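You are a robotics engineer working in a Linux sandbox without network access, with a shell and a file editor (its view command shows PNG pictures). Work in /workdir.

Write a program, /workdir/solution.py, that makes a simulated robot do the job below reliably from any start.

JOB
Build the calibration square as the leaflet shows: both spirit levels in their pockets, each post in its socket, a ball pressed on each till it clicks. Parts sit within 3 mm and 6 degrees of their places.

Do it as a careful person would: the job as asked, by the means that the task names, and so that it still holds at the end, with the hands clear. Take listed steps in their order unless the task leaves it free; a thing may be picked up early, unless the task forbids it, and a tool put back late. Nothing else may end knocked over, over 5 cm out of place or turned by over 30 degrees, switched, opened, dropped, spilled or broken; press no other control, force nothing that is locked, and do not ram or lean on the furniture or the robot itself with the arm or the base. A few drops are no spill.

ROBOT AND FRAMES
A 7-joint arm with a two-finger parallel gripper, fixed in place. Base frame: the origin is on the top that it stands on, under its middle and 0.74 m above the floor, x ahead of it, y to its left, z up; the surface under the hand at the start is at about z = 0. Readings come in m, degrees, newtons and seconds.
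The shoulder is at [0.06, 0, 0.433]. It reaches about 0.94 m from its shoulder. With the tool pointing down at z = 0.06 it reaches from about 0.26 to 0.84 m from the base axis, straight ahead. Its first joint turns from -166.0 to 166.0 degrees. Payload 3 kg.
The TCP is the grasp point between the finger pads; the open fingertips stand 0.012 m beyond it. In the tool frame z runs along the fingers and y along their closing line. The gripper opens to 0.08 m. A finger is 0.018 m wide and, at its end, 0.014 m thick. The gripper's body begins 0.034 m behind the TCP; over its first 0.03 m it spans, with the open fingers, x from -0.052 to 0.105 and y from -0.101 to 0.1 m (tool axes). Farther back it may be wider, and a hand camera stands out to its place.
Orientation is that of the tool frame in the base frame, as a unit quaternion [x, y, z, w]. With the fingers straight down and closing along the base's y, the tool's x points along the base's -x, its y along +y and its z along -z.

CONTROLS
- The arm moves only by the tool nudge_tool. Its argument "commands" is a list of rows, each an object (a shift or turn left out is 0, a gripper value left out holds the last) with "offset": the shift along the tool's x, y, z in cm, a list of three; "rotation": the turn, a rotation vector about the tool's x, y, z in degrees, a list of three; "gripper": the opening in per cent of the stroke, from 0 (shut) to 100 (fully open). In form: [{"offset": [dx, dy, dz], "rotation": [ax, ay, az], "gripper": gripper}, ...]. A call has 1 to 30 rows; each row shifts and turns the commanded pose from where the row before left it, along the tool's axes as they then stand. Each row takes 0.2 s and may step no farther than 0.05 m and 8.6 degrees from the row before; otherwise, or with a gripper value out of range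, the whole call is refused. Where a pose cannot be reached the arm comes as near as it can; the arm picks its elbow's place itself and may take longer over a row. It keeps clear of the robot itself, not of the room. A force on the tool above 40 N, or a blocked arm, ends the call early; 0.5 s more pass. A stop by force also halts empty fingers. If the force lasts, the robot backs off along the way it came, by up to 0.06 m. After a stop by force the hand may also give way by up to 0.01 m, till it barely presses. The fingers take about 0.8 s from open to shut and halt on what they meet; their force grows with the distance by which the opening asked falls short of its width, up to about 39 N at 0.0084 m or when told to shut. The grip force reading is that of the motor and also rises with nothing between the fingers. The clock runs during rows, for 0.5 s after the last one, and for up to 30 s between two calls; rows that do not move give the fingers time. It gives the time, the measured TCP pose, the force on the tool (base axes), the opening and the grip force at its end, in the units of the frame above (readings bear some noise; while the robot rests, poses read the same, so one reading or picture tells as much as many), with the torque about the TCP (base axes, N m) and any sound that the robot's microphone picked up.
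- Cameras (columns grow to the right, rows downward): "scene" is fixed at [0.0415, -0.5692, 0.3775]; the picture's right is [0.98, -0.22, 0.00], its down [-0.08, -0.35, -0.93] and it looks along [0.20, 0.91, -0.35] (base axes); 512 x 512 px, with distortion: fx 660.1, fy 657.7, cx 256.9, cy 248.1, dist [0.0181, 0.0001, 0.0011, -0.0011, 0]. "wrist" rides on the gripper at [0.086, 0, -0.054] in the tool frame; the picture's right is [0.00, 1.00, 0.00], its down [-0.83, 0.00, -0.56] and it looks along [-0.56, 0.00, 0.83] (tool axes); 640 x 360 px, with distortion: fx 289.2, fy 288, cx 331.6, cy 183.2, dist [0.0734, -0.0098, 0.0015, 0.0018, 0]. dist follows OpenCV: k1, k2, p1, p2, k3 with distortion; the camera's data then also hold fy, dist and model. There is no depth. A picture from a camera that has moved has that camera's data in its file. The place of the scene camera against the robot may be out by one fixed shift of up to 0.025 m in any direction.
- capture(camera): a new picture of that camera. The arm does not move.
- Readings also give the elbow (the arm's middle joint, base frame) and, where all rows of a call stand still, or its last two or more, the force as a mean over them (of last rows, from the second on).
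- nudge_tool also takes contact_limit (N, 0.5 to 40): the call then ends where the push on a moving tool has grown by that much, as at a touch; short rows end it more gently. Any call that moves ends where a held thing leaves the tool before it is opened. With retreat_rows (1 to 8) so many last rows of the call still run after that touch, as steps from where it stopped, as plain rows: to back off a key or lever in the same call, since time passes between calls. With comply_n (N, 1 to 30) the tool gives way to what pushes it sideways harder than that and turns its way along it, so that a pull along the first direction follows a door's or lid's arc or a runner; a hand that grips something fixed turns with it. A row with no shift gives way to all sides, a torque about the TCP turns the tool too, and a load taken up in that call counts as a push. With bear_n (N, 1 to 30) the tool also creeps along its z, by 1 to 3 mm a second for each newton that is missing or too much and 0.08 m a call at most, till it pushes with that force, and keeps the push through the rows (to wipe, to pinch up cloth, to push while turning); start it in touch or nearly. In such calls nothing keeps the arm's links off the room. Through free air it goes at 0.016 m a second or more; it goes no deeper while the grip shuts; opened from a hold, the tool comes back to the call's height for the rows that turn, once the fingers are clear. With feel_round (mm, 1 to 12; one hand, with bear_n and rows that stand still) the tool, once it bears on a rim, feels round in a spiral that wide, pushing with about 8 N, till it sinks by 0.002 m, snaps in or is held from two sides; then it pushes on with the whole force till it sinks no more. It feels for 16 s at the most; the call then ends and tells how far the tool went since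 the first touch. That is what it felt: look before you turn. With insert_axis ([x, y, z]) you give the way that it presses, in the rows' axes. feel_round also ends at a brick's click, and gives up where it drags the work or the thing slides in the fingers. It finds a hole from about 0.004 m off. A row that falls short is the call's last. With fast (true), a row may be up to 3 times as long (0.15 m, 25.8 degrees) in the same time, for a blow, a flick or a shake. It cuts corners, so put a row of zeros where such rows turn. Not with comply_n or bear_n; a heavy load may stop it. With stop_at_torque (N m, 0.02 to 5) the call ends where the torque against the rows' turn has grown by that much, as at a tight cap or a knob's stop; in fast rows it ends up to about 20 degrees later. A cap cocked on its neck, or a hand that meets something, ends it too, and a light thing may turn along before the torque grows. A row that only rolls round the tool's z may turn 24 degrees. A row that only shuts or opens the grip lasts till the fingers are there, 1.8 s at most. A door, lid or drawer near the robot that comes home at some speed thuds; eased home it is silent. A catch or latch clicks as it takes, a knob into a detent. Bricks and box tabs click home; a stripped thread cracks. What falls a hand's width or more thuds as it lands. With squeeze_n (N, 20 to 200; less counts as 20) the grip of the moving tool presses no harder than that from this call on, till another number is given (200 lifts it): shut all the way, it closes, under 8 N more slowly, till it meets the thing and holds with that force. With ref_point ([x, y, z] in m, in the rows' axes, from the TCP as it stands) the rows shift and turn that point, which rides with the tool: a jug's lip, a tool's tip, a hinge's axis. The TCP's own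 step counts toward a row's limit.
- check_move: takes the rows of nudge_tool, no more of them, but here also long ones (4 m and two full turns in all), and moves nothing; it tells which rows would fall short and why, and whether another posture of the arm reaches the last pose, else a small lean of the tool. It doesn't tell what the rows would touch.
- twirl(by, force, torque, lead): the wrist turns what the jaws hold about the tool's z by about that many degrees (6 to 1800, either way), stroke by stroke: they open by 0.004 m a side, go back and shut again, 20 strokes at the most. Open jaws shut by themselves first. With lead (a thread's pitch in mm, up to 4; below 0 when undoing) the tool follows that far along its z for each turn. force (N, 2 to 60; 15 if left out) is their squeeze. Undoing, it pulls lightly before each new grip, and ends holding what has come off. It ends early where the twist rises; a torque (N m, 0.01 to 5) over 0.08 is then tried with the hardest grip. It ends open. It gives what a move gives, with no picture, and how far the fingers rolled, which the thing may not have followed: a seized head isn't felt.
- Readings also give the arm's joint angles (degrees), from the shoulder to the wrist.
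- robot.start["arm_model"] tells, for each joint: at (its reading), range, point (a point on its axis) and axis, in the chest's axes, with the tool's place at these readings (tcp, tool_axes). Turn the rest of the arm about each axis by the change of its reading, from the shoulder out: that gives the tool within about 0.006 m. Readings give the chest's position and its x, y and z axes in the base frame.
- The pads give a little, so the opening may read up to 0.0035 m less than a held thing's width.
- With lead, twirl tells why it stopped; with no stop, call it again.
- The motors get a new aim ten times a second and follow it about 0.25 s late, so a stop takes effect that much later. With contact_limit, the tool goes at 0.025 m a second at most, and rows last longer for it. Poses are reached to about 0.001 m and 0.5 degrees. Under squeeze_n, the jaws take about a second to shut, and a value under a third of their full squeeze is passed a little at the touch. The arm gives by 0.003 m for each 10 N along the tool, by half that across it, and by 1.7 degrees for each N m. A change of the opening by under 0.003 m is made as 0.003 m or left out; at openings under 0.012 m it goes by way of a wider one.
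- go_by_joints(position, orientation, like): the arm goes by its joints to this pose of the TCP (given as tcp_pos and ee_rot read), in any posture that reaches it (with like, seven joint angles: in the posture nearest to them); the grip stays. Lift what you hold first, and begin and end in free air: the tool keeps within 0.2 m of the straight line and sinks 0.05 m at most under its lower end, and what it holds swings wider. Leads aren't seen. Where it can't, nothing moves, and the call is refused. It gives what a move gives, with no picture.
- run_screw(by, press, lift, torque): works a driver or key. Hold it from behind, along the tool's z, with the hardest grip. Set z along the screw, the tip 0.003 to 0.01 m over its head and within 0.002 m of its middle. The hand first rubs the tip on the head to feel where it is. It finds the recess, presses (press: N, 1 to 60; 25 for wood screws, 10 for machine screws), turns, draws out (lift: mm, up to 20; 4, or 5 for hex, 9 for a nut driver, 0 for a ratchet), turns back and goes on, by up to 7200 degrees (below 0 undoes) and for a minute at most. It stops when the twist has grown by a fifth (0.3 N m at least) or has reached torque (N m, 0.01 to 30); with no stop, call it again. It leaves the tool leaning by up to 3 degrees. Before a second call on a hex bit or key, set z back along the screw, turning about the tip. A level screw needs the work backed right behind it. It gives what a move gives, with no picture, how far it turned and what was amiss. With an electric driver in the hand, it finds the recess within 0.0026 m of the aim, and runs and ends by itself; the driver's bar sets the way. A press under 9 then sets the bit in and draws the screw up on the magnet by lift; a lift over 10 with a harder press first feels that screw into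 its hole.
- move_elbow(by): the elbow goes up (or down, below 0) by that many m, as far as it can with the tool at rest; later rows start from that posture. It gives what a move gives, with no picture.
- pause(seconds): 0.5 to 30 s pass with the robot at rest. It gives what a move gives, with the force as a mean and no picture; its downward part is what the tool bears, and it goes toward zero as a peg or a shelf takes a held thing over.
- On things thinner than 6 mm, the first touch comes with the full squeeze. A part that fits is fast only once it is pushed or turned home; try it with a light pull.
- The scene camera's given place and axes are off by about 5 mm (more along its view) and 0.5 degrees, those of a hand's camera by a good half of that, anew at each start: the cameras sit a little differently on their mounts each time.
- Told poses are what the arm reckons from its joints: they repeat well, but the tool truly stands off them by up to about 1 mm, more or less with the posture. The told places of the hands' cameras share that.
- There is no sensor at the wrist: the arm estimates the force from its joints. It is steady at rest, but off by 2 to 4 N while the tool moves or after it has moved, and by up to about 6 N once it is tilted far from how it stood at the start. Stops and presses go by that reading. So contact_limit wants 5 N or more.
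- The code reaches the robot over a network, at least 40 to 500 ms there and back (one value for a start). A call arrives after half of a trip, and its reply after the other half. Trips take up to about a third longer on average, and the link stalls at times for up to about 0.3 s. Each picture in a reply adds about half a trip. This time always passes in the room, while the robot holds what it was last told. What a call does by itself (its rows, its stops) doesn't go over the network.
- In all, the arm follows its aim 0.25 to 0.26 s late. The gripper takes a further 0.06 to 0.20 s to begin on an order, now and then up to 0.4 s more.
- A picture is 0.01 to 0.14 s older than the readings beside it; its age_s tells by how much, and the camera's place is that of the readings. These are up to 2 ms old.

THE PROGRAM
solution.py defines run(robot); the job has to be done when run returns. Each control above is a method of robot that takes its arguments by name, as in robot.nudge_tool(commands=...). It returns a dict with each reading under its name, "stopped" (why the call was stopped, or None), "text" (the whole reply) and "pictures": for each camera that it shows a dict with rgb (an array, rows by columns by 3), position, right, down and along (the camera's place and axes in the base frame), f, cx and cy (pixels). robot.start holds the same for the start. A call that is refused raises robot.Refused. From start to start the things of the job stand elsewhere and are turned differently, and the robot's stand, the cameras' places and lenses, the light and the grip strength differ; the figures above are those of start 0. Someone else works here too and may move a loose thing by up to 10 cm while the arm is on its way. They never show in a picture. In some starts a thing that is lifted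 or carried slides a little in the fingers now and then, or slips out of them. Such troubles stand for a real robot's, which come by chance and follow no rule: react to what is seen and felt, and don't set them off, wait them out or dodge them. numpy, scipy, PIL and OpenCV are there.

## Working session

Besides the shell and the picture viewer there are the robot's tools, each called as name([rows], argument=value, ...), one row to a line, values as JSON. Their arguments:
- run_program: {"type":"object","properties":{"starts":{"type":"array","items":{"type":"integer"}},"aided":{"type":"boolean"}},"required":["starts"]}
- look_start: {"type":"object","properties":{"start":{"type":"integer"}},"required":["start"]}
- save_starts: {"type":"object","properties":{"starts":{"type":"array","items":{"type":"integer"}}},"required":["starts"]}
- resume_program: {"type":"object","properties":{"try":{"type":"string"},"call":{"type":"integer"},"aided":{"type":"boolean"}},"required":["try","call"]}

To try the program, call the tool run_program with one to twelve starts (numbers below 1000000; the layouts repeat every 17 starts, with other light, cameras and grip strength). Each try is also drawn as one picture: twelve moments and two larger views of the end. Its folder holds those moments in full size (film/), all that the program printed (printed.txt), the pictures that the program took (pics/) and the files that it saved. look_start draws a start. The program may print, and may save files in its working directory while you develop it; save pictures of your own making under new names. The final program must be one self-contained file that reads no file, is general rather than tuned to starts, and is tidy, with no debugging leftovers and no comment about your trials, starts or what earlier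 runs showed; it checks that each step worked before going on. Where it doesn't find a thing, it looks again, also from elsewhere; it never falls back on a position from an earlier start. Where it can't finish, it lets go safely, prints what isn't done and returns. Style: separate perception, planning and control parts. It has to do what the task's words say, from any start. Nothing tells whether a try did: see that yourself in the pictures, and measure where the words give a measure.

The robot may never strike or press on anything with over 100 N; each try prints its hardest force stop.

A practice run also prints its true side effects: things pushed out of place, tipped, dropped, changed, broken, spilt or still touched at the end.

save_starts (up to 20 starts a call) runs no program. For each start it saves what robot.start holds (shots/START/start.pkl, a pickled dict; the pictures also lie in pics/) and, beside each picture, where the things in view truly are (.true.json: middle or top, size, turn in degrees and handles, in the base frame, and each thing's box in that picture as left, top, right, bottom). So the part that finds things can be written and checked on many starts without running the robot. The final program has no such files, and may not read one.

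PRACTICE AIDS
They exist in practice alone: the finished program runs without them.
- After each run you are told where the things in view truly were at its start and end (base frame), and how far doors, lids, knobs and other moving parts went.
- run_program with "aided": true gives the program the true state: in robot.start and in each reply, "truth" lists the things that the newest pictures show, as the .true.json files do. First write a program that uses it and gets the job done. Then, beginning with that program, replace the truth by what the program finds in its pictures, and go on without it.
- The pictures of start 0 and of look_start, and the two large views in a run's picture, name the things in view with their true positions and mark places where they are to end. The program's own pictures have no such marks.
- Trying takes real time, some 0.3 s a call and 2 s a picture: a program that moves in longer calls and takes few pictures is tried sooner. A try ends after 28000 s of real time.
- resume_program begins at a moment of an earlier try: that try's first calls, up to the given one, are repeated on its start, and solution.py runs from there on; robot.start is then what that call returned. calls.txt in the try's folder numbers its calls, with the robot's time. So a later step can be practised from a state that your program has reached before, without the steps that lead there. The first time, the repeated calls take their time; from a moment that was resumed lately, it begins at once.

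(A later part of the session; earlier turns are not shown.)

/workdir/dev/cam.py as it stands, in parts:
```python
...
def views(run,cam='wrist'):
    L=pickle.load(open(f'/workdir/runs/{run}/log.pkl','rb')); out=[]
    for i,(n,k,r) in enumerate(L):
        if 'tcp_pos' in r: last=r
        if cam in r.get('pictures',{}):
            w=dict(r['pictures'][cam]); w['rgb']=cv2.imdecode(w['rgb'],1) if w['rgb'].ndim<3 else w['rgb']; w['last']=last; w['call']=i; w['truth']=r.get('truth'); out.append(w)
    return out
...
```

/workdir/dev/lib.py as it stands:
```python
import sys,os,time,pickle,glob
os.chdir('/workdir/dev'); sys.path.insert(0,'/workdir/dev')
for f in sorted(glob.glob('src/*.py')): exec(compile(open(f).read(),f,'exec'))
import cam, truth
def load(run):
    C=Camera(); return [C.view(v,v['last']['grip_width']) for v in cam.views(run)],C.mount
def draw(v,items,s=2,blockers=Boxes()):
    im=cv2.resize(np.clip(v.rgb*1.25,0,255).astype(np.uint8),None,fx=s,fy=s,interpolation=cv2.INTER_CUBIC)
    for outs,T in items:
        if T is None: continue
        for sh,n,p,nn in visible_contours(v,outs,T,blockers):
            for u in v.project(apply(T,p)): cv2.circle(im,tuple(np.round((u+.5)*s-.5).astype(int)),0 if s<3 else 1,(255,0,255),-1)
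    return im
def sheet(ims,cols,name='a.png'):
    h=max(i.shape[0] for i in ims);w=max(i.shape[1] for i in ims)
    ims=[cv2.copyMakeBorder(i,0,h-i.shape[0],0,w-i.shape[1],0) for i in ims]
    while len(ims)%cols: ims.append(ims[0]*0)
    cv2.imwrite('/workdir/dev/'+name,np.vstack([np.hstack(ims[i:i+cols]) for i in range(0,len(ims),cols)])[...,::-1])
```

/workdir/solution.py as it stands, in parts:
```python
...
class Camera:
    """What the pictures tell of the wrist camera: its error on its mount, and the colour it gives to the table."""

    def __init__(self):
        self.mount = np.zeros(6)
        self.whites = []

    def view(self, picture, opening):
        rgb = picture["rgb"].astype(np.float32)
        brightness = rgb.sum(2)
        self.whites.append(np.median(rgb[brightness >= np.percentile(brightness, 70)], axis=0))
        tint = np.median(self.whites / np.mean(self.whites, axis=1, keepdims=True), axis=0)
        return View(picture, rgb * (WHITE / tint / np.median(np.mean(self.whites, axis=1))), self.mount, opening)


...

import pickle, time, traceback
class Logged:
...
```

```bash
cd /workdir/runs/010_start12; ls; wc -l trace.txt; sed -n 60,260p trace.txt | cut -c1-190
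```

```text
calls.txt
film
film.png
log.pkl
pics
printed.txt
solution.py
trace.txt
381 trace.txt
 143 track frame n3 sup 0.79 seen 0.55 d [-0.   0.   0.1] turn [ 0.  0. -0.] 
 144 _insert off [ 0.6 -0.1  0.6] F [-0.5  1.3  1.5] 
 146 put done red post c0.7 at [0.261 0.125 0.057] yaw -124 tilt 16 open 19 rise 16 -> the red post 
 146 plan_pick yellow post c0.1 at [0.095 0.376 0.076] yaw -102 tilt 8 open 20 rise 8 -> None 
 151 track yellow post n1 sup 1.00 seen 0.78 d [ 0.1  0.9 -0.1] turn [ 0.1 -0.1 -0. ] 
 153 track yellow post n2 sup 0.95 seen 0.82 d [-0.1  0.5 -0.7] turn [ 0.2 -0.1 -0. ] 
 154 take SETBACK the hand met something on its way down
 163 update_world 4 views missing [] 
 163 plan_pick yellow post c0.2 at [0.096 0.377 0.076] yaw -3 tilt 8 open 20 rise 8 -> None 
 168 track yellow post n1 sup 0.90 seen 1.00 d [-0.6 -1.6 -0.1] turn [-0.  -0.1  0. ] 
 170 track yellow post n2 sup 0.94 seen 0.84 d [-0.6 -0.3 -0.7] turn [-0.1  0.1  0. ] 
 172 track yellow post n3 sup 0.98 seen 0.96 d [ 0.8 -0.   0.5] turn [ 0.  -0.6  0. ] 
 175 fit_hold sup 1.00 seen 0.57 d [-0.2  0.5 -0. ] turn [-0.5 -0.   0. ] 
 175 take done width 12.0 
 178 fit_hold sup 1.00 seen 0.57 d [-0.1  0.1  0.1] turn [-0.1 -0.2 -0. ] 
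 179 track frame n1 sup 0.84 seen 0.92 d [0.6 0.7 0.4] turn [ 0.  0. -0.] 
 181 fit_hold sup 1.00 seen 0.56 d [-0.1 -0.   0. ] turn [ 0. -0. -0.] 
 181 track frame n2 sup 0.81 seen 0.89 d [-0.1 -0.  -0.1] turn [ 0.   0.  -0.1] 
 183 fit_hold sup 1.00 seen 0.57 d [-0.1  0.   0. ] turn [-0. -0.  0.] 
 183 track frame n3 sup 0.75 seen 0.84 d [-0.1 -0.1 -0.1] turn [ 0.  0. -0.] 
 184 _insert off [ 1.2  0.5 -0.1] F [0.2 0.5 1.3] 
 186 put done yellow post c0.1 at [0.349 0.091 0.086] yaw -158 tilt 7 open 19 rise 7 -> the yellow post 
 186 plan_pick blue post c0.0 at [0.144 0.383 0.096] yaw -60 tilt 0 open 20 rise 0 -> None 
 191 track blue post n1 sup 0.99 seen 1.00 d [-1.  -1.5 -0. ] turn [-0.5 -0.   0. ] 
 193 track blue post n2 sup 0.98 seen 1.00 d [-0.1 -0.  -0.5] turn [-0.1  0.   0. ] 
 195 track blue post n3 sup 0.97 seen 1.00 d [ 0.1 -0.1  0.1] turn [-0.1 -0.   0. ] 
 199 fit_hold sup 0.96 seen 0.73 d [0.  0.5 0. ] turn [-0.1  0.2 -0. ] 
 199 take done width 12.0 
 201 fit_hold sup 0.95 seen 0.72 d [ 0.1 -0.1 -0. ] turn [-0.   0.2  0. ] 
 202 track frame n1 sup 0.87 seen 0.78 d [-0.2 -1.8  0.1] turn [0.  0.  0.2] 
 204 fit_hold sup 0.95 seen 0.72 d [ 0.1 -0.   0. ] turn [0.  0.2 0. ] 
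 204 track frame n2 sup 0.78 seen 0.67 d [ 0.  -0.  -0.5] turn [0.  0.  0.1] 
 206 fit_hold sup 0.95 seen 0.73 d [ 0. -0.  0.] turn [0.  0.1 0. ] 
 206 track frame n3 sup 0.78 seen 0.60 d [-0.1  0.2  0.1] turn [ 0.  0. -0.] 
 207 _insert off [0.3 0.1 0.9] F [-1.   0.8  3.1] 
 209 put done blue post c0.0 at [0.307 0.252 0.108] yaw 39 tilt -2 open 19 rise 2 -> the blue post 
 209 plan_pick green post c0.0 at [0.245 0.385 0.056] yaw 56 tilt 0 open 20 rise 0 -> None 
 213 track green post n1 sup 0.92 seen 1.00 d [-0.2 -0.4 -0. ] turn [ 0.1 -0.3  0. ] 
 215 track green post n2 sup 0.94 seen 0.82 d [-0.1 -0.2 -0.9] turn [-0.   0.1 -0. ] 
 217 track green post n3 sup 0.94 seen 1.00 d [0.1 0.3 0.5] turn [ 0.  -0.1  0. ] 
 221 fit_hold sup 1.00 seen 0.49 d [-0.1  0.5 -0.2] turn [-0.3  0.2 -0. ] 
 221 take done width 11.8 
 224 fit_hold sup 0.98 seen 0.51 d [-0.1 -0.   0.1] turn [ 0.1 -0.2  0. ] 
 225 track frame n1 sup 0.97 seen 0.26 d [-1.  -0.7 -0.4] turn [0.  0.  0.6] 
 227 fit_hold sup 0.98 seen 0.51 d [-0. -0.  0.] turn [ 0. -0. -0.] 
 227 track frame n2 sup 0.97 seen 0.23 d [ 0.  -0.  -0.1] turn [0. 0. 0.] 
 229 fit_hold sup 0.98 seen 0.51 d [-0. -0.  0.] turn [ 0.  0. -0.] 
 229 track frame n3 sup 0.97 seen 0.19 d [ 0.   0.  -0.1] turn [ 0.  0. -0.] 
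 230 _insert off [ 1.6 -0.4  1.3] F [-0.7 -0.6  1. ] 
 232 put done green post c0.0 at [0.467 0.048 0.067] yaw -158 tilt 0 open 19 rise 0 -> the green post 
 232 plan_pick ball c0.4 at [0.519 0.335 0.016] yaw -135 tilt 20 open 27 rise 20 -> None 
 237 track ball n1 sup 0.42 seen 1.00 d [-1.  1.  0.] turn [0. 0. 0.] 
 239 track ball n2 sup 0.18 seen 1.00 d [-0.2  0.1 -0.3] turn [0. 0. 0.] 
 239 take SETBACK the ball is not where it seemed to be
 248 update_world 4 views missing [] (4s)
 248 plan_pick ball c0.5 at [0.728 0.39  0.016] yaw -15 tilt 20 open 27 rise 20 -> None 
 253 track ball n1 sup 0.48 seen 1.00 d [-2.5  0.   0. ] turn [0. 0. 0.] 
 255 track ball n2 sup 0.29 seen 1.00 d [-0.1  0.6 -0.3] turn [0. 0. 0.] 
 257 track ball n3 sup 0.29 seen 1.00 d [ 0.4 -0.4 -0. ] turn [0. 0. 0.] 
 260 fit_hold sup 0.85 seen 0.65 d [0.1 0.2 0. ] turn [-0.   0.1  0. ] 
 260 take done width 17.5 
 263 fit_hold sup 1.00 seen 0.64 d [0.1 0.  0. ] turn [ 0.  -0.1 -0. ] 
 264 track red post n1 sup 0.74 seen 1.00 d [ 1.8  0.3 -0. ] turn [ 0.1 -0.5 -0. ] 
 266 fit_hold sup 1.00 seen 0.64 d [ 0. -0. -0.] turn [ 0.  -0.1 -0. ] 
 266 track red post n2 sup 0.87 seen 1.00 d [ 0.1  0.3 -0.1] turn [-0.1 -0.2  0. ] 
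 268 fit_hold sup 0.93 seen 0.65 d [ 0.  0. -0.] turn [0.1 0.1 0. ] 
 268 track red post n3 sup 0.88 seen 0.83 d [-0.1 -0.  -0.3] turn [0.  0.4 0. ] 
 269 _insert SETBACK the ball did not go in
 269 put SETBACK the ball did not go in
 271 fit_hold sup 0.90 seen 0.65 d [ 0.  -0.  -0.1] turn [0.  0.1 0. ] 
 273 fit_hold sup 0.88 seen 0.63 d [ 0. -0. -0.] turn [0.  0.1 0. ] 
 275 fit_hold sup 0.90 seen 0.63 d [ 0.  -0.  -0.1] turn [0.  0.1 0. ] 
 277 fit_hold sup 0.84 seen 0.63 d [ 0.1  0.  -0. ] turn [-0.   0.1  0. ] 
 277 update_world 4 views missing ['spirit level'] (2s)
 279 fit_hold sup 0.90 seen 0.63 d [ 0. -0. -0.] turn [0. 0. 0.] 
 281 fit_hold sup 0.88 seen 0.63 d [ 0.   0.1 -0. ] turn [ 0. -0.  0.] 
 285 fit_hold sup 0.95 seen 0.66 d [ 0. -0. -0.] turn [0.  0.2 0. ] 
 285 update_world 7 views missing [] 
 288 fit_hold sup 0.97 seen 0.66 d [-0.2 -0.1 -0.4] turn [-0.   0.2  0. ] 
 291 fit_hold sup 0.92 seen 0.65 d [ 0.   0.  -0.1] turn [-0.   0.3 -0. ] 
 293 fit_hold sup 0.75 seen 0.66 d [-0.  0. -0.] turn [-0.1  0.3 -0. ] 
 294 _insert off [0.2 0.4 0.6] F [0.9 0.  0.1] 
 296 put done ball c0.4 at [-0.1    0.525  0.017] yaw -75 tilt 20 open 26 rise 20 -> a free spot on the table 
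 306 update_world 4 views missing [] 
 306 plan_pick spirit level c4.1 at [0.416 0.068 0.036] yaw -5 tilt 0 open 29 rise 0 -> None 
 311 track spirit level n1 sup 1.00 seen 0.52 d [-0.1 -0.  -0. ] turn [ 0.   0.  -0.1] 
 313 track spirit level n2 sup 1.00 seen 0.54 d [ 0.1 -0.1  0.5] turn [ 0.  0. -0.] 
 315 track spirit level n3 sup 0.97 seen 0.53 d [-0.3  0.3 -0.5] turn [0. 0. 0.] 
 316 take SETBACK the fingers did not shut on the spirit level
 327 update_world 4 views missing [] 
 327 plan_pick spirit level c4.0 at [0.409 0.07  0.038] yaw -33 tilt -15 open 29 rise 15 -> None 
 332 track spirit level n1 sup 1.00 seen 0.52 d [-0.  -0.2  0. ] turn [0.  0.  0.3] 
 334 track spirit level n2 sup 1.00 seen 0.53 d [ 0.2 -0.3  0.2] turn [0.  0.  0.2] 
 336 track spirit level n3 sup 1.00 seen 0.54 d [ 0.6 -0.4  0.6] turn [ 0.   0.  -0.2] 
 340 fit_hold sup 0.56 seen 0.73 d [-0.5  0.8 -0.4] turn [1.  0.4 0.5] 
 340 take done width 14.1 
 342 fit_hold sup 1.00 seen 0.73 d [-0.5  0.2 -0.8] turn [ 0.1 -3.6 -1. ] 
 345 fit_hold sup 1.00 seen 0.72 d [-0.1 -0.   0. ] turn [-0.  -0.6 -0. ] 
 347 fit_hold sup 1.00 seen 0.71 d [-0.1 -0.1  0. ] turn [-0.2 -0.   0.2] 
 348 _insert off [0.2 0.1 0.7] F [1.1 0.6 2.1] 
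 350 put done spirit level c0.5 at [0.46  0.265 0.019] yaw 30 tilt -15 open 22 rise 15 -> a free spot on the table 
 358 update_world 4 views missing [] 
 358 plan_pick spirit level c0.1 at [0.459 0.264 0.02 ] yaw 28 tilt -8 open 23 rise 8 -> None (3s)
 363 track spirit level n1 sup 1.00 seen 1.00 d [ 0.1 -0.  -0.3] turn [0.  0.  0.3] 
 365 track spirit level n2 sup 1.00 seen 1.00 d [ 0.4 -0.1  0.4] turn [ 0.   0.  -0.1] 
 367 track spirit level n3 sup 1.00 seen 1.00 d [-0.1 -0.  -0.2] turn [0.  0.  0.2] 
 370 fit_hold sup 1.00 seen 0.71 d [-0.   0.8  0. ] turn [-0.1 -0.2 -0.1] 
 370 take done width 14.1 
 372 fit_hold sup 0.96 seen 0.69 d [-0.  -0.1  0. ] turn [ 0.1 -0.1  0.4] 
 373 track frame n1 sup 0.84 seen 0.64 d [-0.6  0.7 -0.5] turn [ 0.  0. -1.] 
 375 fit_hold sup 0.89 seen 0.69 d [-0. -0. -0.] turn [ 0.3 -0.2  0. ] 
 375 track frame n2 sup 0.72 seen 0.47 d [ 0.1 -0.1  0.7] turn [ 0.  0. -0.] 
 377 fit_hold sup 0.20 seen 0.78 d [-0.   4.7 -1.5] turn [ 0.2  1.4 -0. ] 
 377 track frame n3 sup 0.68 seen 0.40 d [0.2 0.2 0.6] turn [ 0.   0.  -0.1] 
 378 _insert off [0.4 0.1 1. ] F [0.4 0.5 2.6] 
 380 put done spirit level c3.4 at [0.405 0.066 0.04 ] yaw -22 tilt -8 open 22 rise 8 -> the level in the long arm 
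 380 plan_pick ball c0.3 at [-0.1    0.523  0.017] yaw -75 tilt 20 open 27 rise 20 -> None 
 389 track ball n1 sup 0.67 seen 1.00 d [-0.5  0.   0. ] turn [0. 0. 0.] 
 391 track ball n2 sup 0.59 seen 1.00 d [0.3 1.  0.1] turn [0. 0. 0.] 
 393 track ball n3 sup 0.58 seen 1.00 d [-0.  -0.   0.1] turn [0. 0. 0.] 
 396 fit_hold sup 0.93 seen 0.66 d [0.2 1.1 0.2] turn [ 0.  -0.1  0. ] 
 396 take done width 17.5 
 400 fit_hold sup 0.95 seen 0.66 d [-0. -0. -0.] turn [-0.  0.  0.] 
 401 track red post n1 sup 0.81 seen 1.00 d [ 1.2  0.8 -0.1] turn [-0.2 -0.5 -0. ] 
 403 fit_hold sup 0.88 seen 0.66 d [ 0. -0. -0.] turn [-0. -0. -0.] 
 403 track red post n2 sup 0.79 seen 1.00 d [0.1 0.1 0.3] turn [ 0.  -0.1 -0. ] 
 405 fit_hold sup 0.78 seen 0.66 d [ 0.  0. -0.] turn [-0.  0. -0.] 
 405 track red post n3 sup 0.78 seen 0.83 d [-0.1  0.1  0.2] turn [-0.1  0.3  0. ] 
 406 _insert off [ 0.9 -0.1  1.2] F [-0.4  0.3  0.2] 
 408 put done ball c1.2 at [0.258 0.123 0.079] yaw 164 tilt 20 open 26 rise 20 -> the ball on the red post 
 408 plan_pick ball c0.0 at [0.659 0.363 0.014] yaw 165 tilt 0 open 27 rise 0 -> None 
 413 track ball n1 sup 0.44 seen 1.00 d [0.5 0.5 0. ] turn [0. 0. 0.] 
 415 track ball n2 sup 0.37 seen 1.00 d [ 0.4 -0.8  0.9] turn [0. 0. 0.] 
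 415 take SETBACK the ball is turned otherwise than it seemed
 424 update_world 4 views missing [] 
 424 plan_pick ball c0.0 at [-0.214  0.696  0.014] yaw -90 tilt 0 open 27 rise 0 -> None 
 425 take SETBACK there is no free route
 433 update_world 4 views missing [] 
 433 plan_pick ball c0.6 at [-0.214  0.696  0.016] yaw -75 tilt -20 open 27 rise 20 -> None (4s)
 440 track ball n1 sup 0.45 seen 1.00 d [-2.5 -1.   0. ] turn [0. 0. 0.] 
 441 take SETBACK the hand met something on its way down
 453 update_world 4 views missing [] 
 453 plan_pick ball c0.7 at [-0.215  0.696  0.016] yaw -105 tilt -20 open 27 rise 20 -> None (4s)
 456 take SETBACK the robot refused: it found no way there; nothing moved
 466 update_world 4 views missing [] 
 466 plan_pick ball c1.1 at [0.258 0.125 0.08 ] yaw 15 tilt -20 open 27 rise 20 -> None 
 471 track ball n1 sup 0.30 seen 1.00 d [9.5 5.  0. ] turn [0. 0. 0.] 
 471 take SETBACK things lie otherwise than planned
 480 update_world 4 views missing ['spirit level'] (4s)
 488 update_world 7 views missing [] (3s)
 488 plan_pick spirit level c3.9 at [0.41  0.061 0.038] yaw -36 tilt -8 open 29 rise 8 -> None 
 494 track spirit level n1 sup 1.00 seen 0.53 d [ 0.1 -0.2 -0. ] turn [0.  0.  0.1] 
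 496 track spirit level n2 sup 1.00 seen 0.53 d [ 0.3 -0.1  0.1] turn [0.  0.  0.1] 
 498 track spirit level n3 sup 1.00 seen 0.55 d [ 0.5 -0.3  0.3] turn [0. 0. 0.] 
 501 fit_hold sup 0.77 seen 0.67 d [0.3 0.5 0.8] turn [-0.7  2.5 -0.5] 
 501 take done width 14.1 
 503 fit_hold sup 0.90 seen 0.67 d [-0.1  0.1  0.1] turn [-0.7  0.7  0. ] 
 503 gone_from_view ['frame'] 
 503 put SETBACK the frame is no longer where it was
 505 fit_hold sup 0.90 seen 0.66 d [-0.  0.  0.] turn [-0.2  0.1  0. ] 
 507 fit_hold sup 1.00 seen 0.66 d [-0.1  0.   0. ] turn [-0.  -0.   0.1] 
 509 fit_hold sup 1.00 seen 0.67 d [-0.1 -0.   0.1] turn [-0.1 -0.2  0.1] 
 511 fit_hold sup 1.00 seen 0.66 d [-0.1  0.   0. ] turn [ 0.2  0.1 -0. ] 
 511 update_world 4 views missing [] (2s)
 513 fit_hold sup 0.95 seen 0.66 d [-0.  -0.3  0.1] turn [ 0.3  0.3 -0.1] 
 514 track frame n1 sup 0.86 seen 0.70 d [-0.2  0.6 -1.2] turn [ 0.   0.  -0.1] 
 516 fit_hold sup 0.95 seen 0.66 d [-0.  -0.   0.1] turn [ 0.  -0.1  0.1] 
 516 track frame n2 sup 0.78 seen 0.59 d [ 0.  -0.4  1.3] turn [0.  0.  0.1] 
 517 put SETBACK the hand met something on its way down
 519 fit_hold sup 0.95 seen 0.65 d [-0.1 -0.   0. ] turn [-0.   0.1 -0. ] 
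 521 fit_hold sup 1.00 seen 0.66 d [-0.1  0.1  0. ] turn [-0.2  0.   0.1] 
 523 fit_hold sup 1.00 seen 0.65 d [-0.1 -0.1  0.1] turn [-0.  -0.2  0.2] 
 525 fit_hold sup 1.00 seen 0.65 d [-0.1  0.1  0.1] turn [ 0.1  0.2 -0.1] 
 525 update_world 4 views missing [] 
 527 fit_hold sup 0.96 seen 0.66 d [-0.1  0.1 -0. ] turn [ 0.2 -0.1  0.2] 
 528 track frame n1 sup 0.86 seen 0.71 d [-0.   0.1 -1. ] turn [ 0.  0. -0.] 
 530 fit_hold sup 0.94 seen 0.66 d [-0. -0.  0.] turn [ 0.2 -0.3  0.1] 
 530 track frame n2 sup 0.79 seen 0.60 d [-0.1 -0.2  0.9] turn [0.  0.  0.1] 
 531 put SETBACK the hand met something on its way down
 533 fit_hold sup 0.94 seen 0.66 d [-0.  0.  0.] turn [-0.   0.2 -0.1] 
 535 fit_hold sup 1.00 seen 0.66 d [-0.1 -0.  -0. ] turn [-0.2 -0.1  0.2] 
 537 fit_hold sup 1.00 seen 0.65 d [-0.  -0.   0.1] turn [-0.1 -0.1  0. ] 
 539 fit_hold sup 1.00 seen 0.66 d [-0.  0.  0.] turn [ 0.2  0.2 -0.1] 
 539 update_world 4 views missing [] 
 541 fit_hold sup 0.94 seen 0.65 d [-0.2 -0.1 -0.2] turn [ 0.2 -0.   0.1] 
 542 track frame n1 sup 0.85 seen 0.71 d [-0.   0.3 -1.1] turn [ 0.  0. -0.] 
 544 fit_hold sup 0.94 seen 0.66 d [0.  0.1 0. ] turn [-0.2 -0.  -0.2] 
 544 track frame n2 sup 0.74 seen 0.60 d [-0.2 -0.2  0.7] turn [0.  0.  0.1] 
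 545 put SETBACK the hand met something on its way down
 547 fit_hold sup 0.97 seen 0.66 d [-0. -0. -0.] turn [ 0.2 -0.   0.1] 
 549 fit_hold sup 1.00 seen 0.65 d [-0.1  0.  -0. ] turn [-0.2 -0.   0.1] 
 551 fit_hold sup 1.00 seen 0.65 d [-0.  0.  0.] turn [-0.1 -0.1 -0.1] 
 553 fit_hold sup 1.00 seen 0.65 d [-0. -0.  0.] turn [-0.2  0.3 -0.1] 
 553 update_world 4 views missing [] 
 555 fit_hold sup 0.98 seen 0.66 d [0.4 0.2 0.5] turn [ 0.4 -0.4 -0.1] 
 556 track frame n1 sup 0.87 seen 0.71 d [ 0.   0.2 -0.7] turn [ 0.  0. -0.] 
 558 fit_hold sup 0.94 seen 0.65 d [0. 0. 0.] turn [ 0.1 -0.2 -0.1] 
 558 track frame n2 sup 0.81 seen 0.60 d [ 0.3 -0.4  0.9] turn [0. 0. 0.] 
 559 put SETBACK the hand met something on its way down
 561 fit_hold sup 0.96 seen 0.66 d [-0.1 -0.1 -0. ] turn [0.2 0.1 0.1] 
 563 fit_hold sup 1.00 seen 0.66 d [-0.  0. -0.] turn [-0.2  0.   0.1] 
```

```bash
cd /workdir/runs/010_start11; sed -n 1,150p trace.txt | grep -v "fit_hold sup [01].[0-9]* seen ...[0-9] d \[[- ]*0\.[0-2 ]" | cut -c1-170
```

```text
  10 update_world 5 views missing ['leaflet', 'yellow post', 'blue post'] (6s)
  17 update_world 8 views missing [] (3s)
  25 update_world 11 views missing [] (3s)
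  25 plan_pick spirit level c0.1 at [0.709 0.28  0.019] yaw -115 tilt 8 open 23 rise 8 -> None 
  31 track spirit level n1 sup 1.00 seen 1.00 d [-0.3  0.4 -0. ] turn [ 0.   0.  -0.1] 
  33 track spirit level n2 sup 1.00 seen 1.00 d [-0.1 -0.1  0.6] turn [0.  0.  0.1] 
  35 track spirit level n3 sup 1.00 seen 1.00 d [ 0.1  0.2 -0.7] turn [ 0.  0. -0.] 
  38 take done width 14.0 
  43 track frame n1 sup 0.86 seen 0.75 d [-0.   0.1  0.2] turn [0. 0. 0.] 
  45 track frame n2 sup 0.83 seen 0.55 d [ 0.3  0.1 -0.5] turn [ 0.  0. -0.] 
  47 track frame n3 sup 0.81 seen 0.49 d [ 0.1  0.1 -0.3] turn [0. 0. 0.] 
  48 _insert off [-0.   0.4 -0.1] F [-1.4  0.7  1.9] 
  50 put done spirit level c0.9 at [0.331 0.114 0.04 ] yaw -165 tilt 7 open 22 rise 7 -> the level in the long arm 
  50 plan_pick spirit level c0.0 at [0.606 0.082 0.018] yaw -90 tilt 0 open 23 rise 0 -> None 
  54 track spirit level n1 sup 1.00 seen 1.00 d [-0.8  0.9  0.1] turn [0.  0.  0.3] 
  56 track spirit level n2 sup 1.00 seen 1.00 d [ 0.3 -0.2  0.5] turn [0.  0.  0.2] 
  58 track spirit level n3 sup 0.99 seen 1.00 d [ 0.1 -0.2  0.3] turn [0. 0. 0.] 
  61 take done width 14.0 
  64 track frame n1 sup 0.88 seen 0.58 d [-0.9  0.1  0.5] turn [0. 0. 0.] 
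  66 track frame n2 sup 0.86 seen 0.53 d [-0.1 -0.1  0.3] turn [0. 0. 0.] 
  68 track frame n3 sup 0.78 seen 0.51 d [0.1 0.1 0.3] turn [ 0.  0. -0.] 
  69 _insert off [-0.1  0.3  0. ] F [-0.3  0.   0.3] 
  71 put done spirit level c1.1 at [0.501 0.087 0.037] yaw 104 tilt 0 open 22 rise 0 -> the level in the short arm 
  71 plan_pick red post c2.6 at [0.167 0.261 0.052] yaw -157 tilt 15 open 20 rise 15 -> None 
  76 track red post n1 sup 0.91 seen 1.00 d [ 0.9  0.  -0.1] turn [ 0.3  0.  -0. ] 
  78 track red post n2 sup 0.91 seen 1.00 d [-0.1  0.  -0.7] turn [0.1 0.2 0. ] 
  80 track red post n3 sup 0.91 seen 1.00 d [ 0.3 -0.1 -0.4] turn [-0.2  0.2 -0. ] 
  84 take done width 10.7 
  87 track frame n1 sup 0.92 seen 0.44 d [ 0.8  0.  -0.1] turn [ 0.  0. -0.] 
  89 track frame n2 sup 0.90 seen 0.51 d [ 0.   0.  -0.1] turn [ 0.  0. -0.] 
  91 track frame n3 sup 0.84 seen 0.50 d [0. 0. 0.] turn [ 0.  0. -0.] 
  92 _insert off [ 0.7  0.9 -0.2] F [-1.1  0.4  1.6] 
  94 put done red post c0.2 at [0.483 0.153 0.063] yaw -158 tilt 15 open 19 rise 15 -> the red post 
  94 plan_pick yellow post c0.8 at [0.071 0.285 0.085] yaw -53 tilt 15 open 20 rise 15 -> None 
  99 track yellow post n1 sup 0.95 seen 1.00 d [-0.5  0.1 -0.1] turn [-0.1 -0.2 -0. ] 
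 101 track yellow post n2 sup 0.92 seen 1.00 d [-0.2  0.  -0.5] turn [-0.1 -0.1  0. ] 
 103 track yellow post n3 sup 0.94 seen 0.86 d [-0.1  0.1 -0.5] turn [-0.2 -0.1  0. ] 
 106 fit_hold sup 0.90 seen 0.59 d [-0.4 -0.7 -0.1] turn [ 0.5 -0.4  0. ] 
 106 take done width 11.2 
 110 track frame n1 sup 0.96 seen 0.72 d [-0.1 -0.1  0.2] turn [0.  0.  0.1] 
 112 track frame n2 sup 0.89 seen 0.66 d [ 0.1 -0.2 -0.1] turn [ 0.  0. -0.] 
 114 track frame n3 sup 0.85 seen 0.62 d [-0.   0.  -0.2] turn [ 0.  0. -0.] 
 115 _insert off [0.1 0.9 0.1] F [-0.4  0.5  1.3] 
 117 put done yellow post c0.2 at [0.391 0.129 0.096] yaw -158 tilt 15 open 19 rise 15 -> the yellow post 
 117 plan_pick blue post c0.2 at [0.119 0.273 0.098] yaw -95 tilt 15 open 20 rise 15 -> None 
 122 track blue post n1 sup 0.98 seen 1.00 d [ 0.3  0.  -0.1] turn [0.2 0.2 0. ] 
 124 track blue post n2 sup 0.92 seen 1.00 d [-0.1 -0.  -0.4] turn [-0.1 -0.  -0. ] 
 126 track blue post n3 sup 0.89 seen 0.92 d [ 0.   0.1 -0.3] turn [-0.1 -0.  -0. ] 
 129 take done width 11.8 
 133 track frame n1 sup 0.88 seen 0.36 d [-0.2 -0.2 -0.4] turn [0.  0.  0.2] 
 135 track frame n2 sup 0.81 seen 0.39 d [ 0.   0.  -0.5] turn [0.  0.  0.1] 
 137 track frame n3 sup 0.77 seen 0.37 d [0.3 0.2 1.1] turn [ 0.   0.  -0.2] 
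 138 _insert off [ 0.3 -0.   0.7] F [-1.   1.3  2.6] 
 140 put done blue post c0.2 at [0.517 0.022 0.108] yaw -171 tilt 14 open 19 rise 14 -> the blue post 
 140 plan_pick green post c0.3 at [0.216 0.249 0.057] yaw -122 tilt 20 open 20 rise 20 -> None 
 145 track green post n1 sup 0.79 seen 1.00 d [ 1.4  0.1 -0.1] turn [ 0.2 -0.1 -0. ] 
 147 track green post n2 sup 0.86 seen 1.00 d [-0.3  0.3  0.1] turn [ 0.   0.2 -0. ] 
 149 track green post n3 sup 0.85 seen 0.89 d [ 0.  -0.1 -0.1] turn [-0.1  0.1  0. ] 
 152 take done width 12.0 
 155 track frame n1 sup 0.93 seen 0.56 d [ 0.3 -0.5 -0.9] turn [ 0.   0.  -0.1] 
 157 track frame n2 sup 0.92 seen 0.36 d [ 0.2  0.  -0. ] turn [ 0.  0. -0.] 
 159 track frame n3 sup 0.92 seen 0.27 d [-0.  -0.   0.2] turn [ 0.  0. -0.] 
 160 _insert off [0.2 0.8 1.6] F [-0.1  1.7  0. ] 
 162 put done green post c0.4 at [0.27  0.098 0.069] yaw -152 tilt 19 open 19 rise 19 -> the green post 
 162 plan_pick ball c0.0 at [0.639 0.165 0.014] yaw 165 tilt 0 open 27 rise 0 -> None 
 167 track ball n1 sup 0.47 seen 1.00 d [0.  0.5 0. ] turn [0. 0. 0.] 
 169 track ball n2 sup 0.40 seen 1.00 d [-0.   0.1  0.2] turn [0. 0. 0.] 
 171 track ball n3 sup 0.40 seen 1.00 d [ 0.  -0.   0.1] turn [0. 0. 0.] 
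 172 take SETBACK the fingers did not shut on the ball
 182 update_world 4 views missing ['spirit level'] (4s)
 188 update_world 7 views missing [] (3s)
 188 plan_pick spirit level c5.0 at [0.318 0.11  0.038] yaw -151 tilt 8 open 29 rise 8 -> None 
 192 track spirit level n1 sup 1.00 seen 0.52 d [ 0.2  0.4 -0. ] turn [0.  0.  0.2] 
 194 track spirit level n2 sup 1.00 seen 0.53 d [ 0.  -0.   0.1] turn [0.  0.  0.1] 
 196 track spirit level n3 sup 0.99 seen 0.44 d [-0.1 -0.1  0.1] turn [ 0.  0. -0.] 
 199 take done width 14.0 
 202 track frame n1 sup 0.88 seen 0.59 d [-1.2  0.5  0.2] turn [ 0.   0.  -0.4] 
 204 track frame n2 sup 0.85 seen 0.43 d [ 0.3  0.2 -0.2] turn [0. 0. 0.] 
 206 track frame n3 sup 0.77 seen 0.33 d [0.2 0.2 0.2] turn [0. 0. 0.] 
 207 _insert off [-0.5  0.4 -0.7] F [-1.4  0.3  1.4] 
 209 put done spirit level c2.7 at [0.319 0.11  0.039] yaw -165 tilt 8 open 22 rise 8 -> the level in the long arm 
 209 plan_pick blue post c0.0 at [0.518 0.022 0.109] yaw 0 tilt 0 open 20 rise 0 -> None 
 213 track blue post n1 sup 0.99 seen 1.00 d [-1.  1. -0.] turn [ 0.2 -0.5 -0. ] 
 215 track blue post n2 sup 0.96 seen 1.00 d [-0.4  0.2 -0.4] turn [ 0.  0. -0.] 
 217 track blue post n3 sup 0.94 seen 0.94 d [-0.1  0.2 -0.3] turn [ 0.1 -0.1 -0. ] 
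 220 take done width 12.0 
 224 track frame n1 sup 1.00 seen 0.22 d [-0.1  0.4 -0.1] turn [ 0.   0.  -0.2] 
 226 track frame n2 sup 0.98 seen 0.22 d [-0.1  0.1 -0.4] turn [ 0.  0. -0.] 
 228 track frame n3 sup 0.98 seen 0.22 d [-0.1 -0.1  0.1] turn [0. 0. 0.] 
 229 _insert SETBACK the blue post did not go in
 229 put SETBACK the blue post did not go in
 237 update_world 4 views missing [] 
 240 track frame n1 sup 0.90 seen 0.72 d [ 0.2 -0.2 -0.1] turn [0.  0.  0.1] 
 242 track frame n2 sup 0.90 seen 0.59 d [-0.3  0.3 -0.2] turn [0.  0.  0.1] 
 244 track frame n3 sup 0.85 seen 0.53 d [-0.1  0.1 -0.1] turn [0. 0. 0.] 
 245 _insert off [0.5 1.2 1. ] F [-0.5  2.4  3. ] 
 247 put done blue post c0.0 at [0.515 0.021 0.108] yaw -90 tilt 0 open 19 rise 0 -> the blue post 
 247 plan_pick ball c0.0 at [0.69  0.352 0.014] yaw 165 tilt 0 open 27 rise 0 -> None 
 252 track ball n1 sup 0.46 seen 1.00 d [-1.5 -1.   0. ] turn [0. 0. 0.] 
 254 track ball n2 sup 0.38 seen 1.00 d [-0.  -0.5  0.8] turn [0. 0. 0.] 
 256 track ball n3 sup 0.37 seen 1.00 d [-0.8  0.2  1. ] turn [0. 0. 0.] 
 259 take done width 17.5 
 263 track red post n1 sup 0.92 seen 1.00 d [ 0.3  0.9 -0.1] turn [-0.1  0.   0. ] 
 265 track red post n2 sup 0.90 seen 1.00 d [-0.3  0.4 -0.5] turn [ 0.2  0.2 -0. ] 
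 267 track red post n3 sup 0.90 seen 1.00 d [-0.1  0.   0.2] turn [-0.1  0.3 -0. ] 
 271 _insert off [0.9 0.8 0.8] F [-3.4  2.6 14.4] 
 273 put done ball c0.1 at [0.482 0.152 0.077] yaw 0 tilt 0 open 26 rise 0 -> the ball on the red post 
 273 plan_pick ball c0.3 at [0.634 0.088 0.016] yaw -165 tilt 20 open 27 rise 20 -> None 
```

View /workdir/runs/010_start12/film.png

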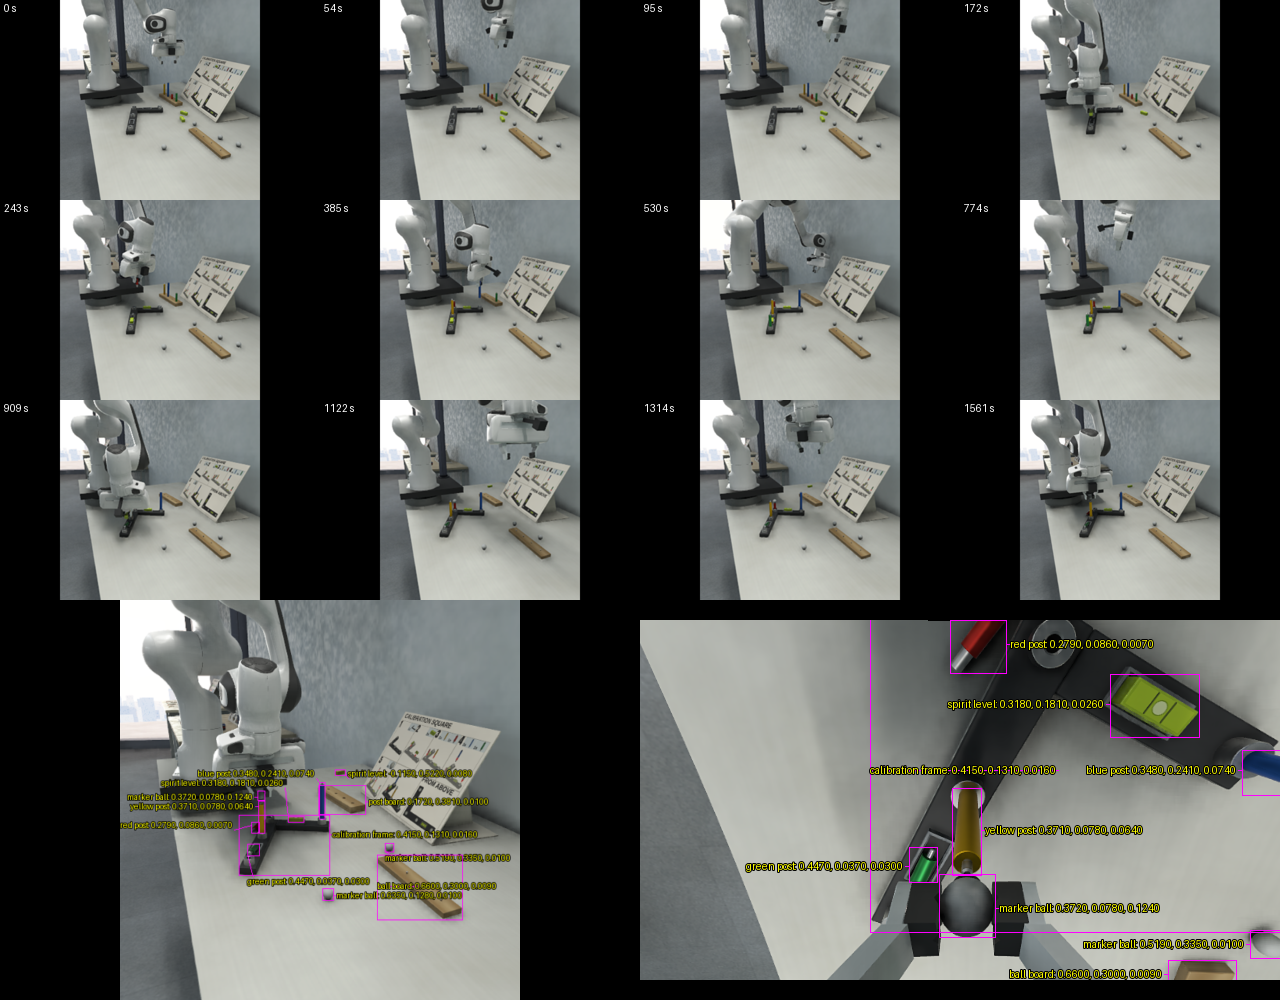

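```bash
cd /workdir/dev; cat truth.py tw.py t1.py; python - <<'E'
import cam,json
V=cam.views('010_start12')
print([v['call'] for v in V][:140])
print(json.dumps(V[60]['truth'],default=str)[:1500])
E
```

```text
import json,glob,numpy as np
def layout(i):
    out=[]
    for k in range(i%17,200,17):
      for f in sorted(glob.glob(f'/workdir/shots/{k}/pics/*.true.json')):
        for t in json.load(open(f))['things']:
            if not any(o['name']==t['name'] and np.linalg.norm(np.subtract(o['centre'],t['centre']))<.004 for o in out): out.append(t)
    return out
from lib import *
def true_world(i):
    W=World(); lv=list(W.levels); bl=list(W.balls)
    for t in truth.layout(i):
        c=np.array(t['centre']); a=np.radians(t['yaw']); n=t['name']; T=flat_pose(c[0],c[1],0,a)
        if 'frame' in n: W.frame.pose=T@pose((-.11,-.0675,0))
        elif n=='leaflet': W.leaflet.pose=T@pose((0,-.0955,0))
        elif n=='ball board': W.ball_board.pose=T
        elif n=='post board': W.post_board.pose=T
        elif 'level' in n: lv.pop().pose=shifted(T,.0075*UP)
        elif 'ball' in n: bl.pop().pose=pose((c[0],c[1],c[2]+.0005),UP*a)@pose(turn=np.radians(t['tilt'])*EY)
        elif 'post' in n: W.posts[n.split()[0]].pose=pose((c[0],c[1],.02))
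    return W
def desc(w): return 'c%.1f t%d o%d r%d'%(w.cost,round(np.degrees(np.arcsin(w.tool[2,0]))),w.opening*1e3,np.degrees(np.arccos(min(1,w.rise[2]/HOVER))))
def job(i):
    W=true_world(i); o=['%d missing %s'%(i,[t.name for t in W.missing])]; t0=time.time()
    for pl in W.places:
        if pl.holder in W.parts and pl.holder.place is None: continue
        for k in range(4):
            t=time.time(); w=plan_pick(W,pl,[])
            if w is None: o.append('%s: NONE %s'%(pl.name[4:],[p.pose[:3,3].round(3) for p in pl.parts if p.place is None and p.pose is not None])); break
            p=w.hold.part; p.pose=None
            u=way_to_put(W,w.hold,pl,[]) or way_to_stopover(W,w.hold,free_spots(W),[])
            p.pose=u.tool@w.hold.offset
            if w.cost+u.cost>3.5 or u.place is not pl: o.append('%s: %s | %s %s (%.0fs)'%(pl.name[4:],desc(w),desc(u),'' if u.place is pl else 'STAGE lean %.0f'%np.degrees(lean_of(p.pose)),time.time()-t))
            if u.place is pl: p.place=pl; p.pose=pl.pose; break
            p.pose[2,3]-=.001
    return '\n   '.join(o)+'  total %.0fs'%(time.time()-t0)
if __name__=='__main__':
    from multiprocessing import Pool
    for o in Pool(2).imap(job,[int(a) for a in sys.argv[1:]] or range(17)): print(o)
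from lib import *
def middle(p): return apply(p.pose,(0,0,(POST_LENGTH[p.colour]+PIN-SPIGOT)/2)) if p.kind=='post' else p.pose[:3,3]
def report(W,s):
    L=truth.layout(s); out=[]; worst=0
    for p in W.things:
        if p.pose is None: out.append(p.name+' MISSING'); continue
        if p not in W.parts: continue
        c=middle(p); o=[t for t in L if t['name'].endswith(p.name)]
        t=min(o,key=lambda t:np.linalg.norm(t['centre']-c)); e=np.linalg.norm(c-t['centre'])*1000; lean=np.degrees(lean_of(p.pose))
        dy=((np.degrees(yaw_of(p.pose))-t['yaw']+90)%180-90) if p.kind=='level' else 0
        if e>3.5 or abs(lean-t['tilt'])>3 or abs(dy)>3 or t['tilt']: out.append('%s off %.0f lean %.0f yaw %.0f at %s'%(p.name,e,lean,dy,c.round(3)))
        else: worst=max(worst,e)
    return 'worst %.1f '%worst+'; '.join(out)
def job(run):
    s=int(run.split('start')[1]); V,m=load(run); W=World(); o=[]
    for n in (5,8,11,14,17):
        t=time.time(); update_world(W,V[:n]); o.append('%d %2d %.0fs %s'%(s,n,time.time()-t,report(W,s)))
    return '\n'.join(o[1:])
if __name__=='__main__':
    from multiprocessing import Pool
    cv2.setNumThreads(1)
    runs=[os.path.basename(r) for a in sys.argv[1:] for r in sorted(glob.glob('../runs/'+a))]
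    for o in Pool(2).imap(job,runs): print(o)
[0, 1, 4, 6, 8, 10, 13, 15, 17, 19, 22, 25, 28, 32, 34, 38, 42, 44, 47, 50, 55, 59, 62, 65, 69, 72, 74, 77, 79, 82, 84, 90, 93, 95, 98, 100, 103, 105, 111, 114, 116, 119, 122, 125, 127, 130, 132, 134, 136, 138, 141, 143, 150, 153, 157, 159, 161, 163, 167, 170, 172, 175, 178, 181, 183, 190, 193, 195, 199, 201, 204, 206, 212, 215, 217, 221, 224, 227, 229, 236, 239, 242, 244, 246, 248, 252, 255, 257, 260, 263, 266, 268, 271, 273, 275, 277, 279, 281, 285, 288, 291, 293, 298, 300, 303, 306, 310, 313, 315, 320, 322, 324, 327, 331, 334, 336, 340, 342, 345, 347, 352, 354, 356, 358, 362, 365, 367, 370, 372, 375, 377, 388, 391, 393, 396, 400, 403, 405, 412, 415]
[{"name": "calibration frame", "centre": [0.388, 0.15, 0.016], "size": [0.256, 0.171, 0.032], "yaw": -20.0, "tilt": 0, "foot_top_z": [0.0, 0.032]}, {"name": "spirit level", "centre": [0.284, 0.188, 0.026], "size": [0.04, 0.015, 0.015], "yaw": -110.0, "tilt": 0, "foot_top_z": [0.018, 0.033]}, {"name": "spirit level", "centre": [0.41, 0.07, 0.026], "size": [0.04, 0.015, 0.015], "yaw": 161.0, "tilt": 0, "foot_top_z": [0.018, 0.033]}, {"name": "red post", "centre": [0.261, 0.124, 0.044], "size": [0.012, 0.012, 0.05], "yaw": -92.0, "tilt": 0, "foot_top_z": [0.019, 0.069]}, {"name": "yellow post", "centre": [0.097, 0.376, 0.052], "size": [0.012, 0.012, 0.09], "yaw": 4.0, "tilt": 0, "foot_top_z": [0.007, 0.097]}, {"name": "green post", "centre": [0.246, 0.386, 0.042], "size": [0.012, 0.012, 0.07], "yaw": 3.0, "tilt": 1, "foot_top_z": [0.007, 0.077]}, {"name": "blue post", "centre": [0.146, 0.381, 0.062], "size": [0.012, 0.012, 0.11], "yaw": 3.0, "tilt": 3, "foot_top_z": [0.007, 0.117]}, {"name": "marker ball", "centre": [0.728, 0.39, 0.01], "size": [0.019, 0.019, 0.02], "yaw": -168.0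, "tilt": 0, "foot_top_z": [0.0, 0.02]}, {"name": "marker ball", "centre": [0.635, 0.128, 0.01], "size": [0.019, 0.019, 0.02], "yaw": 148.0, "tilt": 0, "foot_top_z": [0.0, 0.02]}, {"name": "marker ball", "centre": [0.519, 0.335, 0.01], "size": [0.019, 0.019, 0.02], "yaw": 94.0, "tilt": 0, "foot_top_z": [0.0, 0.02]}, {"name": "marker ball", "centre": [0.661, 0.362, 0.01], "size": [0.019, 0.019, 0.02], "ya
```

```bash
cd /workdir/dev; cat > replay.py <<'E'
# replay(run, upto): runs the try's own solution.py on its logged replies; returns the namespace, the Job, and all views by call
import pickle,cv2,numpy as np,re,sys,io,contextlib
class Stop(BaseException): pass
class Rob:
    class Refused(Exception): pass
    def __init__(s,L,upto): s.L=L; s.i=0; s.upto=upto; s.start=s.dec(L[0][2])
    def dec(s,r):
        for p in r.get('pictures',{}).values():
            if p['rgb'].ndim<3: p['rgb']=cv2.imdecode(p['rgb'],1)
        return r
    def __getattr__(s,n):
        def call(**k):
            s.i+=1
            if s.i>s.upto or s.i>=len(s.L): raise Stop
            m,kk,r=s.L[s.i]
            assert m==n,(s.i,m,n)
            if 'refused' in r: raise s.Refused(r['refused'])
            return s.dec(r)
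        return call
def replay(run,upto,hook=None):
    src=open(f'/workdir/runs/{run}/solution.py').read().split('import pickle, time, traceback')[0]
    G={'__name__':'__main__'}; exec(compile(src,'sol','exec'),G)
    L=pickle.load(open(f'/workdir/runs/{run}/log.pkl','rb')); R=Rob(L,upto); V={}
    look=G['Arm'].look
    def lk(s): v=look(s); V[R.i]=v; v.truth=L[R.i][2].get('truth'); return v
    G['Arm'].look=lk
    if hook: hook(G,R)
    J=G['Job'](R)
    try: J.run()
    except Stop: pass
    return G,J,V,L
E
cat > truthlog.py <<'E'
# truthlog run [from to]: prints every change of the true state along a run
import pickle,sys,numpy as np
run=sys.argv[1]; a,b=(int(sys.argv[2]),int(sys.argv[3])) if len(sys.argv)>2 else (0,9999)
L=pickle.load(open(f'/workdir/runs/{run}/log.pkl','rb')); known=[]
for i,(n,k,r) in enumerate(L):
    if 'tcp_pos' in r: tcp=np.array(r['tcp_pos'])
    for t in r.get('truth') or []:
        c=np.array(t['centre'])
        if np.linalg.norm(c-tcp)<.06 and c[2]>.02 and 'frame' not in t['name'] and 'board' not in t['name']: continue
        if not any(o['name']==t['name'] and np.linalg.norm(c-o['centre'])<.0016 and abs(o['tilt']-t['tilt'])<2 and ('frame' not in t['name'] or o['yaw']==t['yaw']) for o in known):
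            known.append(t)
            if a<=i<=b and i>10: print(i,t['name'],t['centre'],'yaw',t['yaw'],'tilt',t['tilt'])
E
python truthlog.py 010_start12 0 520; echo; python truthlog.py 010_start11 0 400
```

```text
12 ball board [0.66, 0.3, 0.009] yaw 0.0 tilt 0
87 spirit level [0.41, 0.07, 0.026] yaw 161.0 tilt 0
108 spirit level [0.284, 0.188, 0.026] yaw -110.0 tilt 0
118 blue post [0.146, 0.381, 0.062] yaw 4.0 tilt 3
146 red post [0.261, 0.124, 0.044] yaw -92.0 tilt 0
186 yellow post [0.351, 0.091, 0.064] yaw -149.0 tilt 0
209 blue post [0.308, 0.251, 0.074] yaw 102.0 tilt 0
232 green post [0.469, 0.049, 0.054] yaw 146.0 tilt 0
292 marker ball [-0.099, 0.524, 0.018] yaw 132.0 tilt 2
294 marker ball [-0.098, 0.525, 0.011] yaw 132.0 tilt 2
295 marker ball [-0.098, 0.525, 0.01] yaw 132.0 tilt 0
339 calibration frame [0.386, 0.144, 0.016] yaw -23.0 tilt 0
339 spirit level [0.285, 0.186, 0.026] yaw -113.0 tilt 0
339 red post [0.259, 0.124, 0.044] yaw -95.0 tilt 0
339 yellow post [0.347, 0.087, 0.064] yaw -146.0 tilt 0
339 green post [0.462, 0.039, 0.054] yaw 145.0 tilt 0
339 blue post [0.311, 0.248, 0.074] yaw 101.0 tilt 0
346 spirit level [0.461, 0.264, 0.015] yaw -152.0 tilt 1
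348 spirit level [0.46, 0.264, 0.008] yaw -151.0 tilt 1
380 spirit level [0.405, 0.063, 0.026] yaw 158.0 tilt 0
394 marker ball [-0.1, 0.524, 0.01] yaw 132.0 tilt 0
408 marker ball [0.259, 0.124, 0.072] yaw 12.0 tilt 0
500 calibration frame [0.415, 0.131, 0.016] yaw -27.0 tilt 0
500 spirit level [0.318, 0.181, 0.026] yaw -117.0 tilt 0
500 red post [0.286, 0.121, 0.044] yaw -104.0 tilt 0
500 yellow post [0.371, 0.078, 0.064] yaw -151.0 tilt 0
500 green post [0.447, 0.037, 0.03] yaw 58.0 tilt 103
500 blue post [0.348, 0.241, 0.074] yaw 96.0 tilt 1
500 marker ball [0.286, 0.121, 0.072] yaw 2.0 tilt 0

11 leaflet [0.354, 0.516, 0.133] yaw 13.0 tilt 0
11 ball board [0.702, 0.435, 0.009] yaw -2.0 tilt 0
16 post board [0.143, 0.268, 0.01] yaw -14.0 tilt 0
50 spirit level [0.331, 0.114, 0.026] yaw -165.0 tilt 0
71 spirit level [0.5, 0.088, 0.026] yaw -75.0 tilt 0
94 red post [0.484, 0.154, 0.044] yaw -14.0 tilt 0
117 yellow post [0.391, 0.13, 0.064] yaw -119.0 tilt 0
140 blue post [0.517, 0.023, 0.074] yaw -92.0 tilt 0
162 green post [0.271, 0.099, 0.054] yaw -46.0 tilt 0
168 marker ball [0.633, 0.09, 0.01] yaw 81.0 tilt 0
198 calibration frame [0.393, 0.062, 0.016] yaw -166.0 tilt 0
209 spirit level [0.33, 0.116, 0.026] yaw -166.0 tilt 0
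273 marker ball [0.483, 0.154, 0.072] yaw 7.0 tilt 0
296 green post [0.27, 0.101, 0.054] yaw -43.0 tilt 0
296 marker ball [0.27, 0.101, 0.092] yaw 66.0 tilt 0
337 marker ball [0.391, 0.131, 0.112] yaw 78.0 tilt 0
365 calibration frame [0.404, 0.053, 0.016] yaw -160.0 tilt 0
365 spirit level [0.336, 0.1, 0.026] yaw -160.0 tilt 0
365 yellow post [0.395, 0.121, 0.064] yaw -104.0 tilt 0
365 green post [0.278, 0.079, 0.054] yaw -37.0 tilt 0
365 blue post [0.531, 0.027, 0.074] yaw -171.0 tilt 0
365 marker ball [0.395, 0.121, 0.112] yaw 93.0 tilt 0
365 marker ball [0.278, 0.079, 0.092] yaw 72.0 tilt 0
365 marker ball [0.485, 0.153, 0.072] yaw 9.0 tilt 0
373 spirit level [0.543, 0.254, 0.015] yaw -166.0 tilt 0
375 spirit level [0.543, 0.254, 0.008] yaw -166.0 tilt 0
395 calibration frame [0.404, 0.053, 0.016] yaw -161.0 tilt 0
395 yellow post [0.4, 0.118, 0.187] yaw -104.0 tilt 13
395 green post [0.278, 0.081, 0.054] yaw -36.0 tilt 0
395 marker ball [0.411, 0.12, 0.234] yaw 92.0 tilt 13
395 marker ball [0.278, 0.081, 0.092] yaw 72.0 tilt 0
397 yellow post [0.526, 0.141, 0.225] yaw 85.0 tilt 13
397 marker ball [0.516, 0.137, 0.272] yaw -79.0 tilt 13
398 yellow post [0.528, 0.141, 0.161] yaw 85.0 tilt 13
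398 marker ball [0.518, 0.137, 0.208] yaw -78.0 tilt 13
```

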